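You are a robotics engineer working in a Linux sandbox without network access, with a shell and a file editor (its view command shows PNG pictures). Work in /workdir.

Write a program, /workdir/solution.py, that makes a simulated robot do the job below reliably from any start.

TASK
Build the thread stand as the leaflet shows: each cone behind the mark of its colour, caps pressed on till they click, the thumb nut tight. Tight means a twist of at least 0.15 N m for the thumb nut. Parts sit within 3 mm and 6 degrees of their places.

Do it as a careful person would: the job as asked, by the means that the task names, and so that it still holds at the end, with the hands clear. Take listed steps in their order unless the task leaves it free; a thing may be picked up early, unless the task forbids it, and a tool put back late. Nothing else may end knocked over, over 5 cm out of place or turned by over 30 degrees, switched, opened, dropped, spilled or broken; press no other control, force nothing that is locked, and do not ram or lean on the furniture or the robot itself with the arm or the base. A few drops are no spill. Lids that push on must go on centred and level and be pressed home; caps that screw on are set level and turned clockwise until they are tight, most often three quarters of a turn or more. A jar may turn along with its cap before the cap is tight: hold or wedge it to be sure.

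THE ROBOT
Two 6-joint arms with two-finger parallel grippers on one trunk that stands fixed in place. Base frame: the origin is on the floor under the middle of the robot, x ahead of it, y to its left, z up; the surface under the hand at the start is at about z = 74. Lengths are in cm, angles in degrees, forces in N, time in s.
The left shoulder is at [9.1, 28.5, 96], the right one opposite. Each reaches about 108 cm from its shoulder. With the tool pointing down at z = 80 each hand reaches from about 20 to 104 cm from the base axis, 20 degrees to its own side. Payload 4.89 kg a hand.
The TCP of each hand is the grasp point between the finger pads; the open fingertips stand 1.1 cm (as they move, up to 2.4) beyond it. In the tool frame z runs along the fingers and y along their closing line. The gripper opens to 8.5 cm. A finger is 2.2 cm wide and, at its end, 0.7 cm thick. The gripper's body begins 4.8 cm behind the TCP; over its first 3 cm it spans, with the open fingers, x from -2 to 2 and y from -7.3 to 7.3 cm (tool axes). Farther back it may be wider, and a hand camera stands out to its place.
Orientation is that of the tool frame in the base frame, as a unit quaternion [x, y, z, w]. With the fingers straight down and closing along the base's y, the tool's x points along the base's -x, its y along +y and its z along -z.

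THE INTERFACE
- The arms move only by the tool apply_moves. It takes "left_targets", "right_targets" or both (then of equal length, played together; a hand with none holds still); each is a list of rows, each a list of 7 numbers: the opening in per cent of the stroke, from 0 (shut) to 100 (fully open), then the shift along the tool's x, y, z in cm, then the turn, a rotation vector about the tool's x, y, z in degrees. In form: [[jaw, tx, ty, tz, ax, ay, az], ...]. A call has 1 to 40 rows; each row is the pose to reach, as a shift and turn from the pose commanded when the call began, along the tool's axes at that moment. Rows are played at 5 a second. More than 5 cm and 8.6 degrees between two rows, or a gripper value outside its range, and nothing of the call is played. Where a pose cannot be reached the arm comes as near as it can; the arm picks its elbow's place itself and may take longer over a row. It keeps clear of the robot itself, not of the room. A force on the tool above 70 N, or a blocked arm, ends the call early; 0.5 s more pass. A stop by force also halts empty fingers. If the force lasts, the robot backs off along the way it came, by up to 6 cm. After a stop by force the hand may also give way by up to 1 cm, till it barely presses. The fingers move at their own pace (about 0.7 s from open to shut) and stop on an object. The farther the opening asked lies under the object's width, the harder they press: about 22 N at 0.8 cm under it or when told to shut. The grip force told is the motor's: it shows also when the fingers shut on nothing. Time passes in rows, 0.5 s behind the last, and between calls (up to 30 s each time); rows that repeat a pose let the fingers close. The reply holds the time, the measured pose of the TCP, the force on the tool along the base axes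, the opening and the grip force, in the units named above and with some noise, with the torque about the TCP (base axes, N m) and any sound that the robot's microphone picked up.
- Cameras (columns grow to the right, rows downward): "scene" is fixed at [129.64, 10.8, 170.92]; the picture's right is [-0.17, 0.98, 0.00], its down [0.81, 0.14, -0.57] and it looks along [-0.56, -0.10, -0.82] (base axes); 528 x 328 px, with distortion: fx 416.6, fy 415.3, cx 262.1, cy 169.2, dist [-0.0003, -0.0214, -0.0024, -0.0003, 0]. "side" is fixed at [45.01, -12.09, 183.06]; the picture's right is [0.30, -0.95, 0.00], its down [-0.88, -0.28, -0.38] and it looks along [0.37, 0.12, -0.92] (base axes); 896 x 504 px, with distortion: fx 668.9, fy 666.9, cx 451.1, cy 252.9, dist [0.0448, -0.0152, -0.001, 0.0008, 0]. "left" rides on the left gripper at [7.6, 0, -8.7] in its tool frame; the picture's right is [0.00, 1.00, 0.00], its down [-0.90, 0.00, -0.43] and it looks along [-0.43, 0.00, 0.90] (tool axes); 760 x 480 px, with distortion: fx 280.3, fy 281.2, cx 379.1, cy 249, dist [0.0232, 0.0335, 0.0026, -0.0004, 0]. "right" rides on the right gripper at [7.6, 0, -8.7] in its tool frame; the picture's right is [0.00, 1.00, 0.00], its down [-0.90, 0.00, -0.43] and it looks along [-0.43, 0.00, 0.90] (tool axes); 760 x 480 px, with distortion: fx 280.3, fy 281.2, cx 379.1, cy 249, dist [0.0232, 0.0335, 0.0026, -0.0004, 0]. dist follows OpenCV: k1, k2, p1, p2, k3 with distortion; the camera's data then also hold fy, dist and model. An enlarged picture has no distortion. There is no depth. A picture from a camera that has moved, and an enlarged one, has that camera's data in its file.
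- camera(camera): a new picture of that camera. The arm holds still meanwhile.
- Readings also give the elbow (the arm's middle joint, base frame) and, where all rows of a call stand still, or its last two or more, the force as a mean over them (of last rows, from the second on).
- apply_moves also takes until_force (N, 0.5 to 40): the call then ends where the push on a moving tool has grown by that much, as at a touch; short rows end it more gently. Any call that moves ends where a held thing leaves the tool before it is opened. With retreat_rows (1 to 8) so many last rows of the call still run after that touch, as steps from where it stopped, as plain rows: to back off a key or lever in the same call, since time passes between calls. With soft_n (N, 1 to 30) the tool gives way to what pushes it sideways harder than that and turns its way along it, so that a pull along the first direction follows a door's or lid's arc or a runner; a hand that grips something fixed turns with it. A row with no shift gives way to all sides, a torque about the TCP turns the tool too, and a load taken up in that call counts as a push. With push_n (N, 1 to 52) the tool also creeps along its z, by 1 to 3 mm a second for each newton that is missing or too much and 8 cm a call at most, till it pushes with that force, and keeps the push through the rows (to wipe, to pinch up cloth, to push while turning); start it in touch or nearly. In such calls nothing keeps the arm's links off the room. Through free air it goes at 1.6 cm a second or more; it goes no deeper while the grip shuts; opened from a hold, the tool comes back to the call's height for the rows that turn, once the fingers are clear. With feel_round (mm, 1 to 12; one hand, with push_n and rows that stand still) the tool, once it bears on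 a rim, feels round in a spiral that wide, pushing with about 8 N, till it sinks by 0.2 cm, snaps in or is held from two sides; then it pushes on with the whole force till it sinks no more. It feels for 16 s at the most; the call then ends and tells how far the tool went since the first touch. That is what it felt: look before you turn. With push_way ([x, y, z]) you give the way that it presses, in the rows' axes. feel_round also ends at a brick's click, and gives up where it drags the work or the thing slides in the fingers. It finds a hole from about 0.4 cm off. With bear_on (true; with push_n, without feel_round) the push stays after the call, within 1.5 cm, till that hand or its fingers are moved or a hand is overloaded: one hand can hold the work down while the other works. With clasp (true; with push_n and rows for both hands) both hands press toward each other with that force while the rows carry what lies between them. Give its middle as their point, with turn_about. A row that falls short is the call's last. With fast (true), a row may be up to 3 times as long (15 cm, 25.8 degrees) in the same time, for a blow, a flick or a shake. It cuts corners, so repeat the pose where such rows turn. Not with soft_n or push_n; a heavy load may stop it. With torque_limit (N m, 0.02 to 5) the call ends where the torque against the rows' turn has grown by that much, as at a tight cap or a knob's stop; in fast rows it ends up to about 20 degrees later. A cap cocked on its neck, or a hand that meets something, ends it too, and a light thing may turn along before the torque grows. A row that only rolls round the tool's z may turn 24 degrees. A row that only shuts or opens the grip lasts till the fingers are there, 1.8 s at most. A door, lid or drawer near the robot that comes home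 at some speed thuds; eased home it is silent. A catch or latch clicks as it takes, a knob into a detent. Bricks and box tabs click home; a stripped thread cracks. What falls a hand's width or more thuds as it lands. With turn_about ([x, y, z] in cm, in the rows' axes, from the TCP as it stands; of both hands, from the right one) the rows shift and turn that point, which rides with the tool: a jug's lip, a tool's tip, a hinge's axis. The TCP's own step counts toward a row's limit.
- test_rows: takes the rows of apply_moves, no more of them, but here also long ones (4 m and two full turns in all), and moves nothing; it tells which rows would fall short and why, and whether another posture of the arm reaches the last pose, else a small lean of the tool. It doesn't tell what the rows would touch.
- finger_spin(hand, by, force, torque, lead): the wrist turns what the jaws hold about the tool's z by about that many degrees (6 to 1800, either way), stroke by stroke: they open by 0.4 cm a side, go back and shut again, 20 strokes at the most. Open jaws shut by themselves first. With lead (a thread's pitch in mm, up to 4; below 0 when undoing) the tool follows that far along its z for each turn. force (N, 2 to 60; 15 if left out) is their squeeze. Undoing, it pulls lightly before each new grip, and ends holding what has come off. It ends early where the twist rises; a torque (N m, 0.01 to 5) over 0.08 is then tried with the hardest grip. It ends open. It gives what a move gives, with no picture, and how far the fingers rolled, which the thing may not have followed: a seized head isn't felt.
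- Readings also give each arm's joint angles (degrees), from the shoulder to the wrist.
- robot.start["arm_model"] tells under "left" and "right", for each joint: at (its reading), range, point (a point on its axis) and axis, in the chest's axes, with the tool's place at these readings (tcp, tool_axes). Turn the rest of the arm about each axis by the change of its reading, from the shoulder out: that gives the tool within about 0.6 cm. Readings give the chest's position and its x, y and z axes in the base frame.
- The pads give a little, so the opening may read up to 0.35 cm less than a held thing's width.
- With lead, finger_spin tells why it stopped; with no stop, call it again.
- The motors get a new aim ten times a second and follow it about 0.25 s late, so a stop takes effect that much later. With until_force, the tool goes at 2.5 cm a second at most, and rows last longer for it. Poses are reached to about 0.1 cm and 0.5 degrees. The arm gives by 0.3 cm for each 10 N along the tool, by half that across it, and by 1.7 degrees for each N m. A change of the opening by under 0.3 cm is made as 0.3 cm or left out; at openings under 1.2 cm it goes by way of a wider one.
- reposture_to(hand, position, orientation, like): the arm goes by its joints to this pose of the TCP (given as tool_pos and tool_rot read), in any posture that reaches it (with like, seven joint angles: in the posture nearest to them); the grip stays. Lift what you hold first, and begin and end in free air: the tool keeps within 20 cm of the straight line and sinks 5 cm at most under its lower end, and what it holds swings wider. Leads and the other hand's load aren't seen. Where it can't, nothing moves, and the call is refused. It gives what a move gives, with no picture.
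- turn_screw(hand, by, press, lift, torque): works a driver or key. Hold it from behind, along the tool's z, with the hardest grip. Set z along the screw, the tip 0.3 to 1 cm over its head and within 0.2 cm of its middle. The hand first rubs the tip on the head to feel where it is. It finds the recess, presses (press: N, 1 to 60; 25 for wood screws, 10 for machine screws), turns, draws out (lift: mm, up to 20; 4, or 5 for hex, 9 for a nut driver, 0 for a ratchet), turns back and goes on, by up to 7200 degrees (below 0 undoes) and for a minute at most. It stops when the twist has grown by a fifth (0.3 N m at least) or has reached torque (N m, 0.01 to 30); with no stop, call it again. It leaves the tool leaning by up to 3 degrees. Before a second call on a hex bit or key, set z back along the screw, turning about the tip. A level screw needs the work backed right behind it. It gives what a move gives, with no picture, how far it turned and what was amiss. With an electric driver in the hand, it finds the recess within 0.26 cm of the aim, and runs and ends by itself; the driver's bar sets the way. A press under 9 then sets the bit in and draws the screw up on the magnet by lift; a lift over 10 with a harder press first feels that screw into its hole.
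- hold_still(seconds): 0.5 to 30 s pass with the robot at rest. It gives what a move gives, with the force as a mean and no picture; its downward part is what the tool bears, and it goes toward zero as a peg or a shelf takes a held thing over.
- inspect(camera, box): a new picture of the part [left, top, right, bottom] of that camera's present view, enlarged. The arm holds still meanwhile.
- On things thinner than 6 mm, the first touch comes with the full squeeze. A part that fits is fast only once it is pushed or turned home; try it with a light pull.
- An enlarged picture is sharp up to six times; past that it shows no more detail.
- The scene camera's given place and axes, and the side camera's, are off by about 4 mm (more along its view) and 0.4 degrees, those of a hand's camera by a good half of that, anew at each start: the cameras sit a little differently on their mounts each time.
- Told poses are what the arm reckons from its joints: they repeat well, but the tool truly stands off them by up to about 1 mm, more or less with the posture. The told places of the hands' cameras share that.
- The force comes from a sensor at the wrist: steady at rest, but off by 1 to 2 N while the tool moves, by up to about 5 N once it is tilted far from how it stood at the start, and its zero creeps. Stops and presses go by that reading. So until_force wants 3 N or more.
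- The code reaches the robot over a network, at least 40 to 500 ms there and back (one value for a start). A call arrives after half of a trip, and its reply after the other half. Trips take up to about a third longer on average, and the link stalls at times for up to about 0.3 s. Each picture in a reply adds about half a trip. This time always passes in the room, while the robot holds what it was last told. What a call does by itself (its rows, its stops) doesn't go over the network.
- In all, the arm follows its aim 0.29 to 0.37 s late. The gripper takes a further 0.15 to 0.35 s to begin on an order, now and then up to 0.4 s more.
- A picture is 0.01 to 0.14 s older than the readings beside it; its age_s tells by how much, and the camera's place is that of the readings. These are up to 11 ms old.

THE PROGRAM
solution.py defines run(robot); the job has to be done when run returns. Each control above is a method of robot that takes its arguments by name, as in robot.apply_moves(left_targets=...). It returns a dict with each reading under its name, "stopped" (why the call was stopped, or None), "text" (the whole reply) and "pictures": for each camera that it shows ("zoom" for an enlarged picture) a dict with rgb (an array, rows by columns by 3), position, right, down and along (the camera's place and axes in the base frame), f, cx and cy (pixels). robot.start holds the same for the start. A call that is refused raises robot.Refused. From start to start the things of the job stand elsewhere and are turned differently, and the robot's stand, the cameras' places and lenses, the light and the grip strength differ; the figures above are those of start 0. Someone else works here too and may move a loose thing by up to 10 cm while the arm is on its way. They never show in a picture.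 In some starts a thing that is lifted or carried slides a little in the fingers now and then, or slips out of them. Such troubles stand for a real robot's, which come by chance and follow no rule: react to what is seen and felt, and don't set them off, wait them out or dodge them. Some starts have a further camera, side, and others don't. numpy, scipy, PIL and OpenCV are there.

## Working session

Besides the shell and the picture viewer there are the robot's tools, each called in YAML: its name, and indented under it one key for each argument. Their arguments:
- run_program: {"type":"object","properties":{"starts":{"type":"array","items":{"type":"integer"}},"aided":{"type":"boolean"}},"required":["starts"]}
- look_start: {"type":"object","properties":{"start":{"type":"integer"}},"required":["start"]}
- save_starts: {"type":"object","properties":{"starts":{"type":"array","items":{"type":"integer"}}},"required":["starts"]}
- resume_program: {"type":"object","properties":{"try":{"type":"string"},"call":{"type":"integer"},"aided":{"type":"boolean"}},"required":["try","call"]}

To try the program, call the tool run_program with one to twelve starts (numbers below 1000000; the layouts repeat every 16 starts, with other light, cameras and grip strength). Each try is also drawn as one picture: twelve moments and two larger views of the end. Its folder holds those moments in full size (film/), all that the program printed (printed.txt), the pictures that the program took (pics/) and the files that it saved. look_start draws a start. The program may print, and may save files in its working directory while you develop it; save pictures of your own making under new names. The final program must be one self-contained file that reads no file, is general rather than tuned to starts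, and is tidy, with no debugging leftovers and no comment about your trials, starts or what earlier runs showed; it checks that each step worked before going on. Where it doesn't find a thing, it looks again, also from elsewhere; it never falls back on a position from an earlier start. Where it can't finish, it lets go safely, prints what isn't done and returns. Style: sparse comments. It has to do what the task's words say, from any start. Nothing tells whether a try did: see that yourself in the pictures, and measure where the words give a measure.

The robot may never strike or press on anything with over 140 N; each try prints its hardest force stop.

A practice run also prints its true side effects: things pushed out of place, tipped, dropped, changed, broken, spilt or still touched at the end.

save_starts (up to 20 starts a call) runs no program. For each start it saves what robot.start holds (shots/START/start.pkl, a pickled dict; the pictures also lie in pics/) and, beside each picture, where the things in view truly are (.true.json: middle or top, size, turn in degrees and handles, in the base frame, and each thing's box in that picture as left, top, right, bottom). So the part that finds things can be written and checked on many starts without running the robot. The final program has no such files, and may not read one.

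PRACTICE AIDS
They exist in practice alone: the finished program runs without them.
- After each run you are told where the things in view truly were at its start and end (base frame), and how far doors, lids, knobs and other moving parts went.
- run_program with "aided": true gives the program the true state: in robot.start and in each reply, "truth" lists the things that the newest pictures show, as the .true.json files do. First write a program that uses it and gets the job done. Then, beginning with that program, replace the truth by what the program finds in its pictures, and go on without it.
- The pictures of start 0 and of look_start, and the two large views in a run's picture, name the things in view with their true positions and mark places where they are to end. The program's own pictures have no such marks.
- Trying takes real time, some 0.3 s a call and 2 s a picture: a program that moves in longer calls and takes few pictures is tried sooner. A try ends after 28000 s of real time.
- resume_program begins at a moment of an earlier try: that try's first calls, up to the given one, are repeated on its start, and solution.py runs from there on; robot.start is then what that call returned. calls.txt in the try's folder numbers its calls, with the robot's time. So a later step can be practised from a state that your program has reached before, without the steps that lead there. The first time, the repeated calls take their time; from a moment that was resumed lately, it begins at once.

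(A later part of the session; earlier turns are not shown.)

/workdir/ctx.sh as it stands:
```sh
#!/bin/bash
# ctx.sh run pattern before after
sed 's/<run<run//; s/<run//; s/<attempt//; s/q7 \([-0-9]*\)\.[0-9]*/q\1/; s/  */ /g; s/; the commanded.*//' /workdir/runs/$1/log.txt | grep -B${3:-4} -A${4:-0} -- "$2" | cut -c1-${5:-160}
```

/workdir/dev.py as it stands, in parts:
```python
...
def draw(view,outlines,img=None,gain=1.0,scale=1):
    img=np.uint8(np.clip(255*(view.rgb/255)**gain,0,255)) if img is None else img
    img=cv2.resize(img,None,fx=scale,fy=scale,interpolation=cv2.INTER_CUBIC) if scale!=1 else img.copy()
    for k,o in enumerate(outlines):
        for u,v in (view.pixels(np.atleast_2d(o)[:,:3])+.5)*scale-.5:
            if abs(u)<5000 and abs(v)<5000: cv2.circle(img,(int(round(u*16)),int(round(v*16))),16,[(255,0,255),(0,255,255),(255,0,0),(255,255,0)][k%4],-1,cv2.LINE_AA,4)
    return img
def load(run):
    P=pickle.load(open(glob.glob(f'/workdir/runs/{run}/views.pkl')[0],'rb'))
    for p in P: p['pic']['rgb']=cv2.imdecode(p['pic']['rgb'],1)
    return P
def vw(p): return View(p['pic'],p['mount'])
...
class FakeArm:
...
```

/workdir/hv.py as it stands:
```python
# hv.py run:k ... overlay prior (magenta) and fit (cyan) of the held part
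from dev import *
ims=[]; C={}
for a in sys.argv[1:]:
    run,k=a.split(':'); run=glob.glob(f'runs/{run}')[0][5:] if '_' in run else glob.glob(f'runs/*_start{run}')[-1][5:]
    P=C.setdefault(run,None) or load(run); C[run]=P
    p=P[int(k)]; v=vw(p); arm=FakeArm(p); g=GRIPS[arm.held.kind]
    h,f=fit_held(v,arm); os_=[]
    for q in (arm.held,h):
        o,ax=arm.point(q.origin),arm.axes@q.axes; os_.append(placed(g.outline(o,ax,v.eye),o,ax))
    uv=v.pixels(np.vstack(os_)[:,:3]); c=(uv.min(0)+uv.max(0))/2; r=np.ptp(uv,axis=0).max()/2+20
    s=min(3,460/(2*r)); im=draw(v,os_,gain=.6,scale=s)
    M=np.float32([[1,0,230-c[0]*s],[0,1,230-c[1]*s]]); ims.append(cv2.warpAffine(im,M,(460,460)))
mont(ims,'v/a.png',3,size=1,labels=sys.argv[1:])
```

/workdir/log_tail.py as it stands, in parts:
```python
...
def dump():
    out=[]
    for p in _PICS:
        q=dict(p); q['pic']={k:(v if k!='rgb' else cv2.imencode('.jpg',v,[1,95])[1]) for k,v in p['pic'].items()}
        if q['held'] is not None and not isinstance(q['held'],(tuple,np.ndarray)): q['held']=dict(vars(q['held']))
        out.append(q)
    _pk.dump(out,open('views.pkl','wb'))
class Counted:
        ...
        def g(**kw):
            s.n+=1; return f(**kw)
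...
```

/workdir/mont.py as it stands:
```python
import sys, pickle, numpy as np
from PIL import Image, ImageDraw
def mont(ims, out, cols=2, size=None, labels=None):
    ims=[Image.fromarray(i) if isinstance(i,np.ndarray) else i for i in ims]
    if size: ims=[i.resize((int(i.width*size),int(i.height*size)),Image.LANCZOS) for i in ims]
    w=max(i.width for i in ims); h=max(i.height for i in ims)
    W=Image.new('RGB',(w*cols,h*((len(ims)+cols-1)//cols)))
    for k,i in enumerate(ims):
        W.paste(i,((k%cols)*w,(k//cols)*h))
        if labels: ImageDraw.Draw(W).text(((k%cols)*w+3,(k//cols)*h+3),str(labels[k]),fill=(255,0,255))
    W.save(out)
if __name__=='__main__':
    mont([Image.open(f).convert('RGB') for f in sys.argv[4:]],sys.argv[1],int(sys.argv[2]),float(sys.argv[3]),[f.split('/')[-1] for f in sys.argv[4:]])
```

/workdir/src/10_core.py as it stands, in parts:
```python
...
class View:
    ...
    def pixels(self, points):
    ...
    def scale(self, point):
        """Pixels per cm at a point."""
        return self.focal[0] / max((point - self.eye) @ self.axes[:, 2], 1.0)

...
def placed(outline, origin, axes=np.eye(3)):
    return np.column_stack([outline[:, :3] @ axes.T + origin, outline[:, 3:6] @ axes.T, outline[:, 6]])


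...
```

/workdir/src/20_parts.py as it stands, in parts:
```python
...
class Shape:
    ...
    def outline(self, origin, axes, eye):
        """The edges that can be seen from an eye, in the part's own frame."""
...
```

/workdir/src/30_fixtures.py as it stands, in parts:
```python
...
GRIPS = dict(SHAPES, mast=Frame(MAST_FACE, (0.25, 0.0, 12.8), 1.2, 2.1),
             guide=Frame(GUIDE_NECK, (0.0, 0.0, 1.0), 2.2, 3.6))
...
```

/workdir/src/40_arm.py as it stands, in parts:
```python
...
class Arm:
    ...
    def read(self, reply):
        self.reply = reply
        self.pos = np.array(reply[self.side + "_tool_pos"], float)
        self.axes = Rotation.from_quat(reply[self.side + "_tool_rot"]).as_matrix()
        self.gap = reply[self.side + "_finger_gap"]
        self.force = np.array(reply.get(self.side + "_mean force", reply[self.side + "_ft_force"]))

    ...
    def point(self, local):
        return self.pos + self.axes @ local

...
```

```bash
cd /workdir && cat dev.py; python3 st.py 016 | head -90; for s in 163 165 172 160 164; do echo $s; grep -n "PIC" runs/016_start$s/log.txt | tail -14 | awk '{printf "%s:%s:%s ", $3,$4,$5}'; echo; done
```

```text
import pickle, json, glob, sys, time
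import numpy as np, cv2
from scipy.spatial.transform import Rotation
from mont import mont
np.set_printoptions(precision=3,suppress=True,linewidth=200)
for f in sorted(glob.glob('/workdir/src/[0-8]*.py')): exec(compile(open(f).read(),f,'exec'))
def draw(view,outlines,img=None,gain=1.0,scale=1):
    img=np.uint8(np.clip(255*(view.rgb/255)**gain,0,255)) if img is None else img
    img=cv2.resize(img,None,fx=scale,fy=scale,interpolation=cv2.INTER_CUBIC) if scale!=1 else img.copy()
    for k,o in enumerate(outlines):
        for u,v in (view.pixels(np.atleast_2d(o)[:,:3])+.5)*scale-.5:
            if abs(u)<5000 and abs(v)<5000: cv2.circle(img,(int(round(u*16)),int(round(v*16))),16,[(255,0,255),(0,255,255),(255,0,0),(255,255,0)][k%4],-1,cv2.LINE_AA,4)
    return img
def load(run):
    P=pickle.load(open(glob.glob(f'/workdir/runs/{run}/views.pkl')[0],'rb'))
    for p in P: p['pic']['rgb']=cv2.imdecode(p['pic']['rgb'],1)
    return P
def vw(p): return View(p['pic'],p['mount'])
def truth(s):
    t=json.load(open(f'/workdir/shots/{s%16}/pics/000_scene.true.json'))['things']
    for c in ('right','left','side'):
        for a in json.load(open(f'/workdir/shots/{s%16}/pics/000_{c}.true.json'))['things']:
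            if not any(a['centre']==b['centre'] for b in t): t.append(a)
    return t
def note(*a): print(*a)
class FakeArm:
    point=Arm.point; local=Arm.local
    def __init__(s,p):
        s.pos,s.axes,s.gap=p['pos'],p['axes'],p['gap']; h=p['held']
        s.held=Part(h['kind'],h['origin'],h['axes'],h['colour']) if h else None
016_start160
    43 the cup on pin 1: slide -0.02 0.05 sw 2.5 f 0.75
    128 the cup on pin 2: seated cup [ 0.02 -0.02  6.95]
    196 the holder on pin 1: slide -0.06 -0.05 sw 4.2 f 0.73
    269 the holder on pin 2: slide -0.06 -0.07 sw 5.4 f 0.63
    274 the holder on pin 2: seated holder [ 0.   -0.    7.03]
    571 the cap on pin 2: slide -0.03 0.32 sw 2.7 f 0.43
    576 the cap on pin 2: seated cap [-0.01  0.01  0.53]
    577 the cap on pin 2: seated cap [ 0.01 -0.01  0.51]
    578 the cap on pin 2: seated cap [0.02 0.01 0.47]
    613 the cap on pin 3: slide 0.02 0.07 sw 2.2 f 0.47
    820 twists 230.00 [0.1  0.14 0.14 0.14 0.19 0.18 0.18 0.14 0.22 0.21 0.21 0.17 0.17]
    823 tightening the thumb nut: sits nut [0.29 0.03 0.53] 0.44
    867 twists 820.00 [0.08 0.1  0.15 0.11 0.09 0.11 0.09 0.16 0.17 0.17 0.15 0.14 0.18]
    905 twists 1050.00 [0.08 0.09 0.12 0.11 0.15 0.13 0.21 0.22 0.22 0.19 0.22 0.21 0.21]
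    909 tightening the thumb nut: sits nut [-0.1  -0.03  0.41] 0.56
    941 twists 1525.00 [0.08 0.09 0.11 0.11 0.13 0.13 0.16 0.14 0.13 0.12 0.14 0.17 0.15]
    968 twists 1640.00 [0.08 0.16 0.15 0.14 0.11 0.17 0.15 0.15 0.16 0.16 0.21 0.18 0.17]
016_start161
    136 the cup on pin 2: slide -0.01 0.01 sw 3.4 f 0.78
    221 the holder on pin 1: slide -0.07 -0.01 sw 4.2 f 0.64
    233 the holder on pin 1: seated holder [-0.01 -0.02  0.61]
    357 the holder on pin 3: seated holder [-0.   -0.02  5.05]
    552 the cap on pin 1: slide -0.04 0.04 sw -3.1 f 0.48
    816 the thread guide: slide 0.10 -0.28 sw 0.2 f 0.68
    980 twists 605.00 [0.11 0.08 0.08 0.08 0.13 0.12 0.13 0.11 0.16 0.18 0.16 0.2  0.17]
    1027 twists 968.00 [0.1  0.1  0.08 0.07]
    1084 twists 1452.00 [0.1  0.06]
    1185 twists 2299.00 [0.23 0.29]
016_start162
    299 the holder on pin 2: entered 1 [-0.02  0.02 -0.85]
    528 the cone on pin 3: SETBACK the right arm was stopped: stopped in row 6 (right hand): the held thing left the tool; the commanded 
    698 the cap on pin 2: slide 0.05 0.32 sw 3.1 f 0.47
    705 the cap on pin 2: seated cap [-0.05 -0.    0.55]
    706 the cap on pin 2: seated cap [-0.05 -0.01  0.55]
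    708 the cap on pin 2: seated cap [-0.04 -0.01  0.53]
    746 the cap on pin 3: slide 0.06 0.15 sw 2.9 f 0.41
    811 the mast: entered 1 [ 0.02 -0.04 -0.03]
    823 the mast: entered 2 [-0.16  0.01 -0.99]
    969 twists 142.00 [0.19 0.21 0.22 0.2  0.19 0.25 0.28]
    973 tightening the thumb nut: sits nut [ 0.2  -0.09  0.63] 0.38
    990 twists 502.00 [0.09 0.12 0.18 0.19 0.21 0.18 0.24 0.23 0.3 ]
    994 tightening the thumb nut: sits nut [ 0.06 -0.05  0.62] 0.53
    1010 twists 862.00 [0.14 0.17 0.14 0.15 0.22 0.22 0.22 0.31]
    1014 tightening the thumb nut: sits nut [0.18 0.02 0.62] 0.42
    1040 twists 1364.00 [0.15 0.16 0.2  0.24 0.26]
    1044 tightening the thumb nut: sits nut [ 0.01 -0.05  0.62] 0.55
    1059 twists 1724.00 [0.08 0.16 0.15 0.17 0.18 0.19 0.28]
    1063 tightening the thumb nut: sits nut [-0.01 -0.06  0.6 ] 0.52
    1077 twists 2084.00 [0.08 0.15 0.21 0.21 0.21 0.25 0.31]
    1081 tightening the thumb nut: sits nut [-0.04 -0.    0.6 ] 0.48
    1102 twists 2444.00 [0.15 0.13 0.14 0.21 0.21 0.15 0.22 0.22 0.19 0.22 0.26 0.26]
    1107 tightening the thumb nut: sits nut [-0.05 -0.04  0.6 ] 0.57
    1150 twists 3088.00 [0.09 0.19 0.15 0.18 0.22 0.24 0.27]
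    1154 tightening the thumb nut: sits nut [0.04 0.09 0.5 ] 0.62
    1198 twists 3732.00 [0.14 0.17 0.18 0.13 0.21 0.26 0.29]
    1202 tightening the thumb nut: sits nut [0.06 0.07 0.42] 0.67
    1219 twists 4092.00 [0.1  0.12 0.15 0.2  0.17 0.22 0.25 0.24 0.34]
    1223 tightening the thumb nut: sits nut [-0.01  0.06  0.41] 0.51
    1255 twists 4594.00 [0.11 0.08 0.17 0.23 0.21 0.22 0.23 0.21 0.32]
016_start163
    203 the holder on pin 1: slide -0.07 -0.09 sw 4.3 f 0.68
    214 the holder on pin 1: seated holder [-0.01  0.01  3.21]
    801 the thread guide: slide 0.03 -0.06 sw -5.4 f 0.73
    808 the thread guide: seated guide [-0.05 -0.02  0.52]
    810 the thread guide: seated guide [-0.08 -0.02  0.49]
    811 the thread guide: seated guide [-0.06  0.03  0.47]
    811 the thread guide: SETBACK the guide sticks on the mast
    877 the thread guide: SETBACK the guide is no longer in its place
    939 the thread guide: slide 0.00 0.38 sw -4.8 f 0.76
    998 tightening the thumb nut: SETBACK the right arm did not get to its place
    1037 twists 0.00 [ 0.07 -0.03]
    1059 twists 116.00 [0.08 0.1  0.16 0.12 0.12 0.05]
    1087 twists 348.00 [0.08 0.01]
    1154 twists 928.00 [0.08 0.05]
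    1312 twists 2320.00 [0.18 0.34]
016_start164
    122 the cup on pin 2: slide -0.01 0.02 sw 3.0 f 0.76
    306 the holder on pin 3: slide -0.04 -0.06 sw 4.6 f 0.55
    526 the cap on pin 4: slide -0.03 0.42 sw 0.1 f 0.50
    530 the cap on pin 4: seated cap [0.01 0.04 0.57]
    532 the cap on pin 4: seated cap [0.01 0.05 0.58]
    533 the cap on pin 4: seated cap [0.02 0.04 0.58]
    774 tightening the thumb nut: SETBACK the left arm did not get to its place
    906 twists 872.00 [0.08 0.12 0.05]
    1072 twists 2398.00 [0.42]
016_start165
    44 the cup on pin 1: slide 0.01 -0.01 sw -2.2 f 0.86
    563 the cap on pin 4: entered 1 [-0.01  0.03 -0.82]
    654 the cap on pin 3: entered 1 [ 0.02 -0.01 -0.15]
163
83:right:overlook 84:right:overlook 85:left:overlook 86:right:overlook 87:right:pick_lying 88:right:sight 89:right:overlook 90:right:overlook 91:right:pick 92:right:sight 93:right:overlook 94:right:overlook 95:left:overlook 96:right:sits 
165
73:right:sight 74:right:sight 75:right:sits 76:right:overlook 77:right:pick_lying 78:right:sight_socket 79:right:sight_socket 80:right:overlook 81:right:pick_lying 82:right:sight 83:left:overlook 84:left:pick 85:left:sight 86:right:sits 
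172
73:right:overlook 74:right:overlook 75:left:overlook 76:right:overlook 77:right:pick_lying 78:right:sight_socket 79:right:sight_socket 80:right:overlook 81:right:pick_lying 82:right:sight 83:left:overlook 84:left:pick 85:left:sight 86:right:sits 
160
68:right:sits 69:right:overlook 70:right:pick_lying 71:right:sight_socket 72:right:sight_socket 73:right:overlook 74:right:pick_lying 75:right:sight 76:left:overlook 77:left:pick 78:left:sight 79:right:sits 80:right:sits 81:right:sits 
164
69:right:overlook 70:right:pick_lying 71:right:sight_socket 72:right:sight_socket 73:right:overlook 74:left:pick_lying 75:left:sight 76:left:overlook 77:left:pick 78:left:sight 79:right:overlook 80:right:overlook 81:left:overlook 82:left:sits 
```

```bash
cd /workdir && python3 - <<'E'
import re
for s in (160,161,162,163,164,165,167,172):
    L=open(f'runs/016_start{s}/log.txt').read().split('\n'); pic=None; o=[]
    for l in L:
        if 'PIC' in l: pic=l.split()[1]
        if l.startswith('held'):
            n=[float(x) for x in re.findall(r'-?\d+\.?\d*(?:e-?\d+)?',l)]; x=n[6:12]
            if max(abs(x[0]),abs(x[2]))>.25 or abs(x[4])>3.5: o.append(f'{s}:{pic} {l.split()[1]} {x[0]:.2f} {x[2]:.2f} sw{x[4]:.1f} f{n[-1]:.2f}')
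    print(o)
E
```

```text
['160:23 holder -0.06 -0.05 sw4.2 f0.73', '160:31 holder -0.06 -0.07 sw5.4 f0.63', '160:63 cap -0.03 0.32 sw2.7 f0.43']
['161:23 holder -0.07 -0.01 sw4.2 f0.64', '161:75 guide 0.10 -0.28 sw0.2 f0.68']
['162:71 cap 0.05 0.32 sw3.1 f0.47']
['163:23 holder -0.07 -0.09 sw4.3 f0.68', '163:77 guide 0.03 -0.06 sw-5.4 f0.73', '163:88 guide 0.00 0.38 sw-4.8 f0.76']
['164:35 holder -0.04 -0.06 sw4.6 f0.55', '164:59 cap -0.03 0.42 sw0.1 f0.50']
['165:82 guide 0.09 -0.22 sw-5.8 f0.78']
['167:27 holder -0.08 -0.01 sw4.5 f0.71', '167:32 holder -0.11 -0.17 sw5.4 f0.56', '167:33 holder 0.10 0.12 sw-6.2 f0.73', '167:37 holder -0.05 -0.07 sw4.2 f0.71', '167:41 holder -0.05 -0.04 sw4.9 f0.59']
['172:27 holder -0.01 0.02 sw4.2 f0.69', '172:35 holder -0.08 -0.06 sw4.0 f0.66', '172:57 cap 0.00 0.40 sw0.9 f0.46', '172:78 mast 0.00 0.95 sw-1.1 f0.70']
```

```bash
cd /workdir && python3 hv.py 163:77 165:82 172:78 160:23 160:63 164:59 2>&1 | tail -8
```

```text
held guide [ 0.05  0.    0.    0.   -8.    0.  ] [ 0.017 -0.022  0.052 -0.033 -5.685  0.136] 0.7364864864864865
held guide [ 0.1  -0.05 -0.4   0.   -4.    0.  ] [ 0.093 -0.023 -0.216 -0.009 -5.772  0.072] 0.7905405405405406
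held mast [ 0.   0.   1.   0.  -0.5  0. ] [ 0.001 -0.01   0.977 -0.056 -1.     0.002] 0.6854838709677419
held holder [-0.05  0.05  0.    0.    4.    0.  ] [-0.06   0.052 -0.052  0.022  4.217  0.   ] 0.7313432835820896
held cap [-0.05  0.05  0.2   0.    0.    0.  ] [-0.064  0.075  0.076  0.008 -0.108  0.   ] 0.4222222222222222
held cap [ 0.  -0.1  0.2  0.   0.   0. ] [-0.023 -0.087  0.056 -0.011 -0.491 -0.   ] 0.5
```

View /workdir/v/a.png

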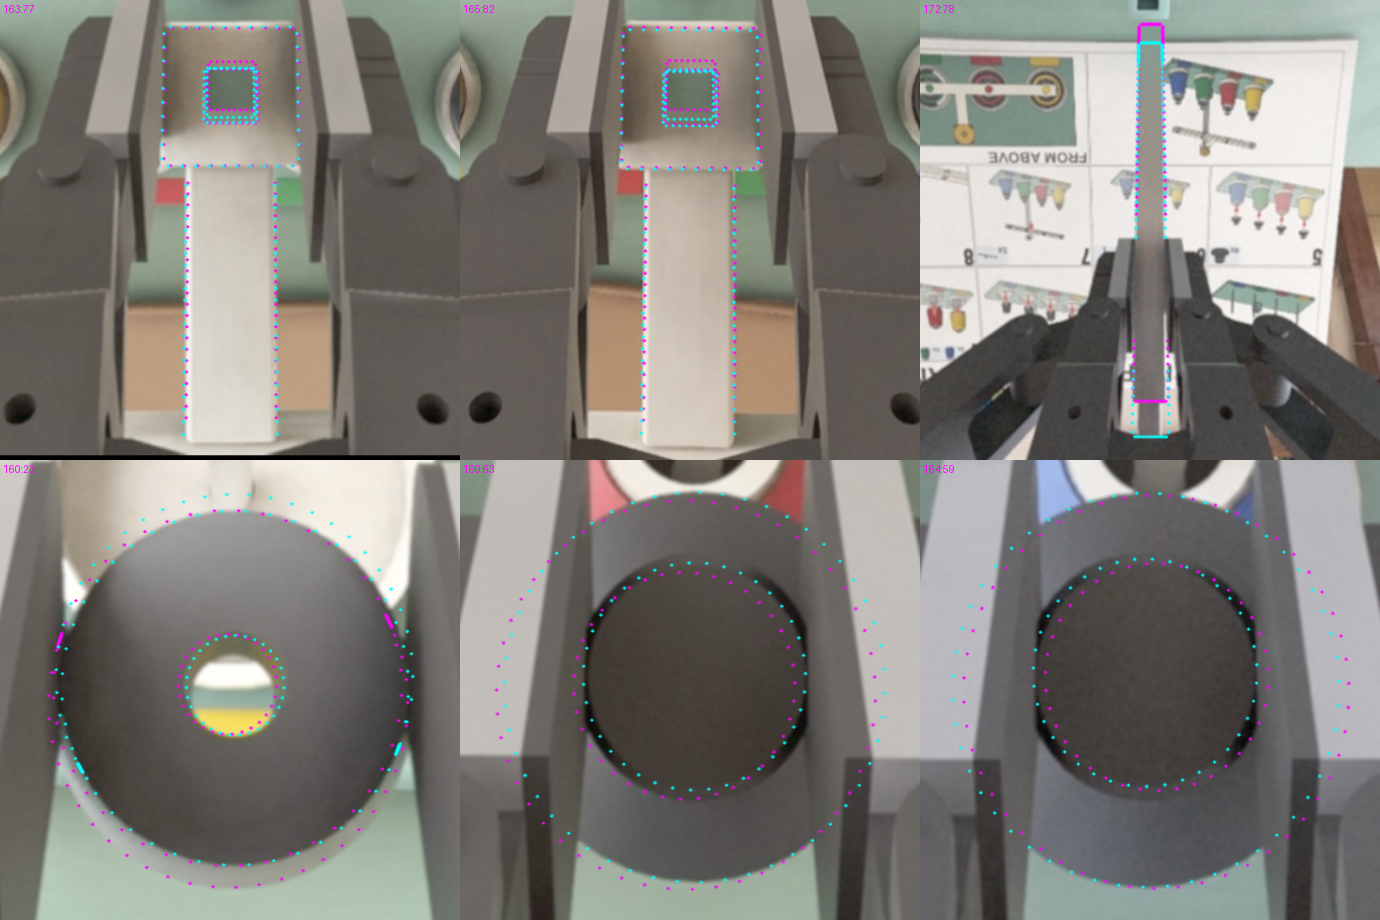

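```bash
cd /workdir && python3 -c "
import json
t=json.load(open('shots/0/pics/000_scene.true.json'))
print({k:v for k,v in t.items() if k!='things'})
for a in t['things'][:30]: print(a)
" | cut -c1-260; ./ctx.sh 016_start163 "twists 2320" 30 8 150
```

```text
{'time_s': 0.0}
{'name': 'thread stand base', 'centre': [90.4, -6.1, 79.1], 'size': [31.0, 11.8, 10.2], 'yaw': -91.0, 'tilt': 0, 'foot_top_z': [74.0, 84.1], 'box': [157, 222, 291, 289]}
{'name': 'cone cup', 'centre': [71.2, 19.0, 75.1], 'size': [5.8, 5.8, 1.4], 'yaw': -82.0, 'tilt': 0, 'foot_top_z': [74.4, 75.8], 'box': [323, 193, 345, 213]}
{'name': 'cone holder', 'centre': [70.2, 26.8, 75.9], 'size': [3.0, 2.9, 3.0], 'yaw': -82.0, 'tilt': 0, 'foot_top_z': [74.4, 77.4], 'box': [358, 196, 370, 210]}
{'name': 'yellow overlocker cone', 'centre': [89.3, -32.5, 77.9], 'size': [4.8, 4.8, 7.0], 'yaw': -93.0, 'tilt': 0, 'foot_top_z': [74.4, 81.4], 'box': [110, 215, 135, 242]}
{'name': 'cone cup', 'centre': [79.7, 28.0, 75.1], 'size': [5.8, 5.8, 1.4], 'yaw': -82.0, 'tilt': 0, 'foot_top_z': [74.4, 75.8], 'box': [356, 226, 379, 248]}
{'name': 'cone holder', 'centre': [80.7, 20.2, 75.9], 'size': [3.0, 2.9, 3.0], 'yaw': -82.0, 'tilt': 0, 'foot_top_z': [74.4, 77.4], 'box': [330, 228, 342, 243]}
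{'name': 'red overlocker cone', 'centre': [90.2, 21.5, 77.9], 'size': [4.8, 4.8, 7.0], 'yaw': -82.0, 'tilt': 0, 'foot_top_z': [74.4, 81.4], 'box': [328, 256, 350, 282]}
{'name': 'cone cup', 'centre': [70.1, -31.4, 75.1], 'size': [5.8, 5.8, 1.4], 'yaw': -93.0, 'tilt': 0, 'foot_top_z': [74.4, 75.8], 'box': [143, 162, 165, 182]}
{'name': 'cone holder', 'centre': [79.7, -32.0, 75.9], 'size': [3.0, 2.9, 3.0], 'yaw': -93.0, 'tilt': 0, 'foot_top_z': [74.4, 77.4], 'box': [134, 193, 146, 207]}
{'name': 'green overlocker cone', 'centre': [88.3, -48.3, 77.9], 'size': [4.8, 4.8, 7.0], 'yaw': -93.0, 'tilt': 0, 'foot_top_z': [74.4, 81.4], 'box': [52, 202, 79, 228]}
{'name': 'cone cup', 'centre': [79.2, -39.8, 75.1], 'size': [5.8, 5.8, 1.4], 'yaw': -93.0, 'tilt': 0, 'foot_top_z': [74.4, 75.8], 'box': [101, 184, 124, 205]}
{'name': 'cone holder', 'centre': [69.6, -39.3, 75.9], 'size': [3.0, 2.9, 3.0], 'yaw': -93.0, 'tilt': 0, 'foot_top_z': [74.4, 77.4], 'box': [121, 158, 134, 172]}
{'name': 'blue overlocker cone', 'centre': [88.2, 37.1, 77.9], 'size': [4.8, 4.8, 7.0], 'yaw': -82.0, 'tilt': 0, 'foot_top_z': [74.4, 81.4], 'box': [394, 258, 420, 285]}
{'name': 'square mast', 'centre': [66.0, -7.1, 75.0], 'size': [1.2, 1.2, 19.7], 'yaw': 44.0, 'tilt': 90, 'foot_top_z': [74.4, 75.6], 'box': [207, 168, 277, 178]}
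{'name': 'thread guide', 'centre': [71.7, -6.8, 75.1], 'size': [26.0, 8.7, 1.4], 'yaw': 95.0, 'tilt': 0, 'foot_top_z': [74.4, 75.8], 'box': [189, 175, 286, 207]}
{'name': 'cone cap', 'centre': [78.6, 35.9, 75.4], 'size': [3.2, 3.2, 2.0], 'yaw': -82.0, 'tilt': 0, 'foot_top_z': [74.4, 76.4], 'box': [392, 233, 405, 245]}
 . 1249.60 r tighten_nut [ 96.19 -11.31 96.95] [136.1 -42.3] g 2.67 F [0.5 1.6 1.5] T 0.05 q55
 . 1251.20 r grip<tighten_nut [ 96.2 -11.35 96.74] [136.1 -42.4] g 4.17 F [-0.1 0.8 -1.2] T 0.02 q55
 . 1255.30 r move<tighten_nut [ 96.48 -12.57 96.86] [-114.4 -42.2] g 4.17 F [-0.7 1.5 0.4] T -0.13 q-57
 . 1257.10 r grip<tighten_nut [ 96.49 -12.57 96.87] [-114.5 -42.2] g 2.67 F [-0.7 1.3 0.3] T -0.11 q-57
 . 1258.50 r move<tighten_nut [ 96.39 -12.53 96.86] [-122.8 -42.1] g 2.67 F [0.2 1. 3.3] T -0.08 q-47
twists 1856.00 [0.06]
 . 1262.40 r tighten_nut [ 96.27 -11.33 96.98] [136.3 -41.7] g 2.67 F [-0.3 1.5 3. ] T 0.16 q55
 . 1264.40 r grip<tighten_nut [ 96.26 -11.34 96.98] [136.2 -41.7] g 4.17 F [-0.9 -0.2 -2.1] T 0.10 q55
 . 1268.30 r move<tighten_nut [ 96.34 -12.65 96.51] [-121.7 -41.5] g 4.17 F [-0.5 0.9 0.3] T -0.09 q-48
 . 1270.10 r grip<tighten_nut [ 96.34 -12.64 96.53] [-121.7 -41.5] g 2.73 F [-0.2 0.9 0.6] T -0.06 q-48
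 . 1271.50 r move<tighten_nut [ 96.38 -12.47 96.68] [-129.6 -41.8] g 2.73 F [-0.6 0.1 -2.9] T -0.10 q-39
twists 1972.00 [-0.01]
 . 1275.40 r tighten_nut [ 96.29 -11.33 96.82] [136.1 -41.8] g 2.67 F [ 0.5 1.6 -3.8] T 0.00 q56
 . 1277.00 r grip<tighten_nut [ 96.22 -11.4 96.88] [136.2 -41.8] g 4.20 F [-0.3 0.4 -2.7] T 0.06 q56
 . 1281.30 r move<tighten_nut [ 96.58 -12.57 96.74] [-107.6 -41.7] g 4.20 F [-0.1 0.6 0.2] T -0.03 q-66
 . 1282.90 r grip<tighten_nut [ 96.58 -12.58 96.76] [-107.7 -41.6] g 2.73 F [-0.1 0.8 0.3] T -0.02 q-66
 . 1284.40 r move<tighten_nut [ 96.47 -12.64 96.76] [-115.8 -42.3] g 2.73 F [ 1.4 0.3 -0.3] T -0.07 q-55
twists 2088.00 [-0.03]
 . 1288.40 r tighten_nut [ 96.21 -11.3 96.92] [136.3 -41.3] g 2.67 F [0.3 1.8 0.9] T 0.06 q55
 . 1290.00 r grip<tighten_nut [ 96.22 -11.29 96.79] [136.5 -41.6] g 4.17 F [-0.5 0.3 -1.3] T 0.09 q55
 . 1294.10 r move<tighten_nut [ 96.44 -12.73 96.82] [-115.1 -42.2] g 4.17 F [-0.8 0.7 -0.3] T -0.10 q-56
 . 1295.90 r grip<tighten_nut [ 96.42 -12.71 96.83] [-115. -42.1] g 2.67 F [-0.5 0.5 -0.6] T -0.04 q-56
 . 1297.30 r move<tighten_nut [ 96.41 -12.47 96.82] [-122.7 -42.1] g 2.67 F [-0.2 1.2 -0.6] T -0.12 q-47
twists 2204.00 [-0.02]
 . 1301.20 r tighten_nut [ 96.22 -11.27 96.94] [136.2 -41.5] g 2.67 F [0.4 1.4 2.4] T 0.17 q56
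 . 1303.20 r grip<tighten_nut [ 96.21 -11.27 96.94] [136.2 -41.5] g 4.17 F [-0.3 -0.2 -1.3] T 0.06 q56
 . 1307.10 r move<tighten_nut [ 96.44 -12.71 96.62] [-121.4 -41.4] g 4.17 F [-1. 1.7 -0.6] T -0.17 q-49
 . 1308.90 r grip<tighten_nut [ 96.43 -12.7 96.7 ] [-121.4 -41.4] g 2.73 F [-0.7 1. 0.2] T -0.08 q-49
 . 1310.40 r move<tighten_nut [ 96.37 -12.51 96.69] [-129.8 -41.8] g 2.73 F [ 1. -1.1 -0.6] T -0.01 q-39
 . 1311.60 r move<tighten_nut [ 96.29 -12.52 96.7 ] [-132.8 -42.1] g 2.73 F [ 2.7 -1.8 -1.2] T 0.13 q-36
twists 2320.00 [0.18 0.34]
 . 1313.50 r grip<tighten_nut [ 96.22 -12.37 96.87] [-132.7 -42.2] g 4.20 F [-0.1 0.2 -1. ] T -0.20 q-35
 . 1315.50 r move<tighten_nut [ 96.05 -12.08 96.76] [-165.9 -42.1] g 4.20 F [-1.1 1.1 -0.9] T -0.11 q-3
 PIC 96 right sits
sits nut [-0.07 0.16 0.09] 0.50
CHECKPOINT 0 594
 . 1317.80 r grip<let_go [ 96.05 -12.09 96.76] [-165.9 -42.1] g 5.40 F [-1.1 1. -0.9] T -0.12 q-3
 . 1319.30 r move<rise<park [ 96.05 -12.1 99.45] [-165.9 -42.1] g 5.40 F [-1.5 1.2 -1.5] T -0.15 q-3
 . 1323.90 r move<park<let_go [ 54.09 -47.98 104.16] [-35. 14.8] g 5.40 F [-0.2 -0.1 -1.3] T 0.01 q-166
```

```bash
cd /workdir && cp -r src src_bak2 && cat > e1.py <<'E'
from dev import *
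import collections
def note(*a): pass
import dev; dev.note=note
D=[]
for s in (160,161,162,163,164,165,167,172):
    for k,p in enumerate(load(f'016_start{s}')):
        if p['who']=='sight' or (p['who']=='sight_socket' and 'dist' in p['pic']): D.append((s,k,p))
pickle.dump(D,open('held016.pkl','wb'))
print(len(D),collections.Counter(p['held']['kind'] for _,_,p in D))
ims=[]
for kind in ('cup','holder','cone','cap','nut','guide'):
    s,k,p=[d for d in D if d[2]['held']['kind']==kind][3]; v=vw(p); arm=FakeArm(p); g=GRIPS[kind]; q=arm.held
    o,ax=arm.point(q.origin),arm.axes@q.axes; print(kind,(v.eye-o)@ax, v.scale(o))
    ol=placed(g.outline(o,ax,v.eye),o,ax)
    uv=v.pixels(ol[:,:3]); c=(uv.min(0)+uv.max(0))/2; r=np.ptp(uv,axis=0).max()/2+20
    sc=min(3,460/(2*r)); im=draw(v,[ol],gain=.6,scale=sc)
    M=np.float32([[1,0,230-c[0]*sc],[0,1,230-c[1]*sc]]); ims.append(cv2.warpAffine(im,M,(460,460)))
mont(ims,'v/a.png',3,size=1)
E
python3 e1.py
```

```text
163 Counter({'cap': 36, 'holder': 35, 'cup': 33, 'cone': 32, 'mast': 10, 'guide': 9, 'nut': 8})
cup [ 0.022 -0.048 14.078] 51.126240392118554
holder [-0.116  0.143 15.518] 72.29722776878143
cone [-0.112  0.158 17.644] 48.15514826279154
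cap [-0.186  0.032 14.74 ] 72.83337827979722
nut [-0.245 -0.188 14.924] 69.15236402278255
guide [ 1.75   0.002 14.786] 43.1452705314444
```

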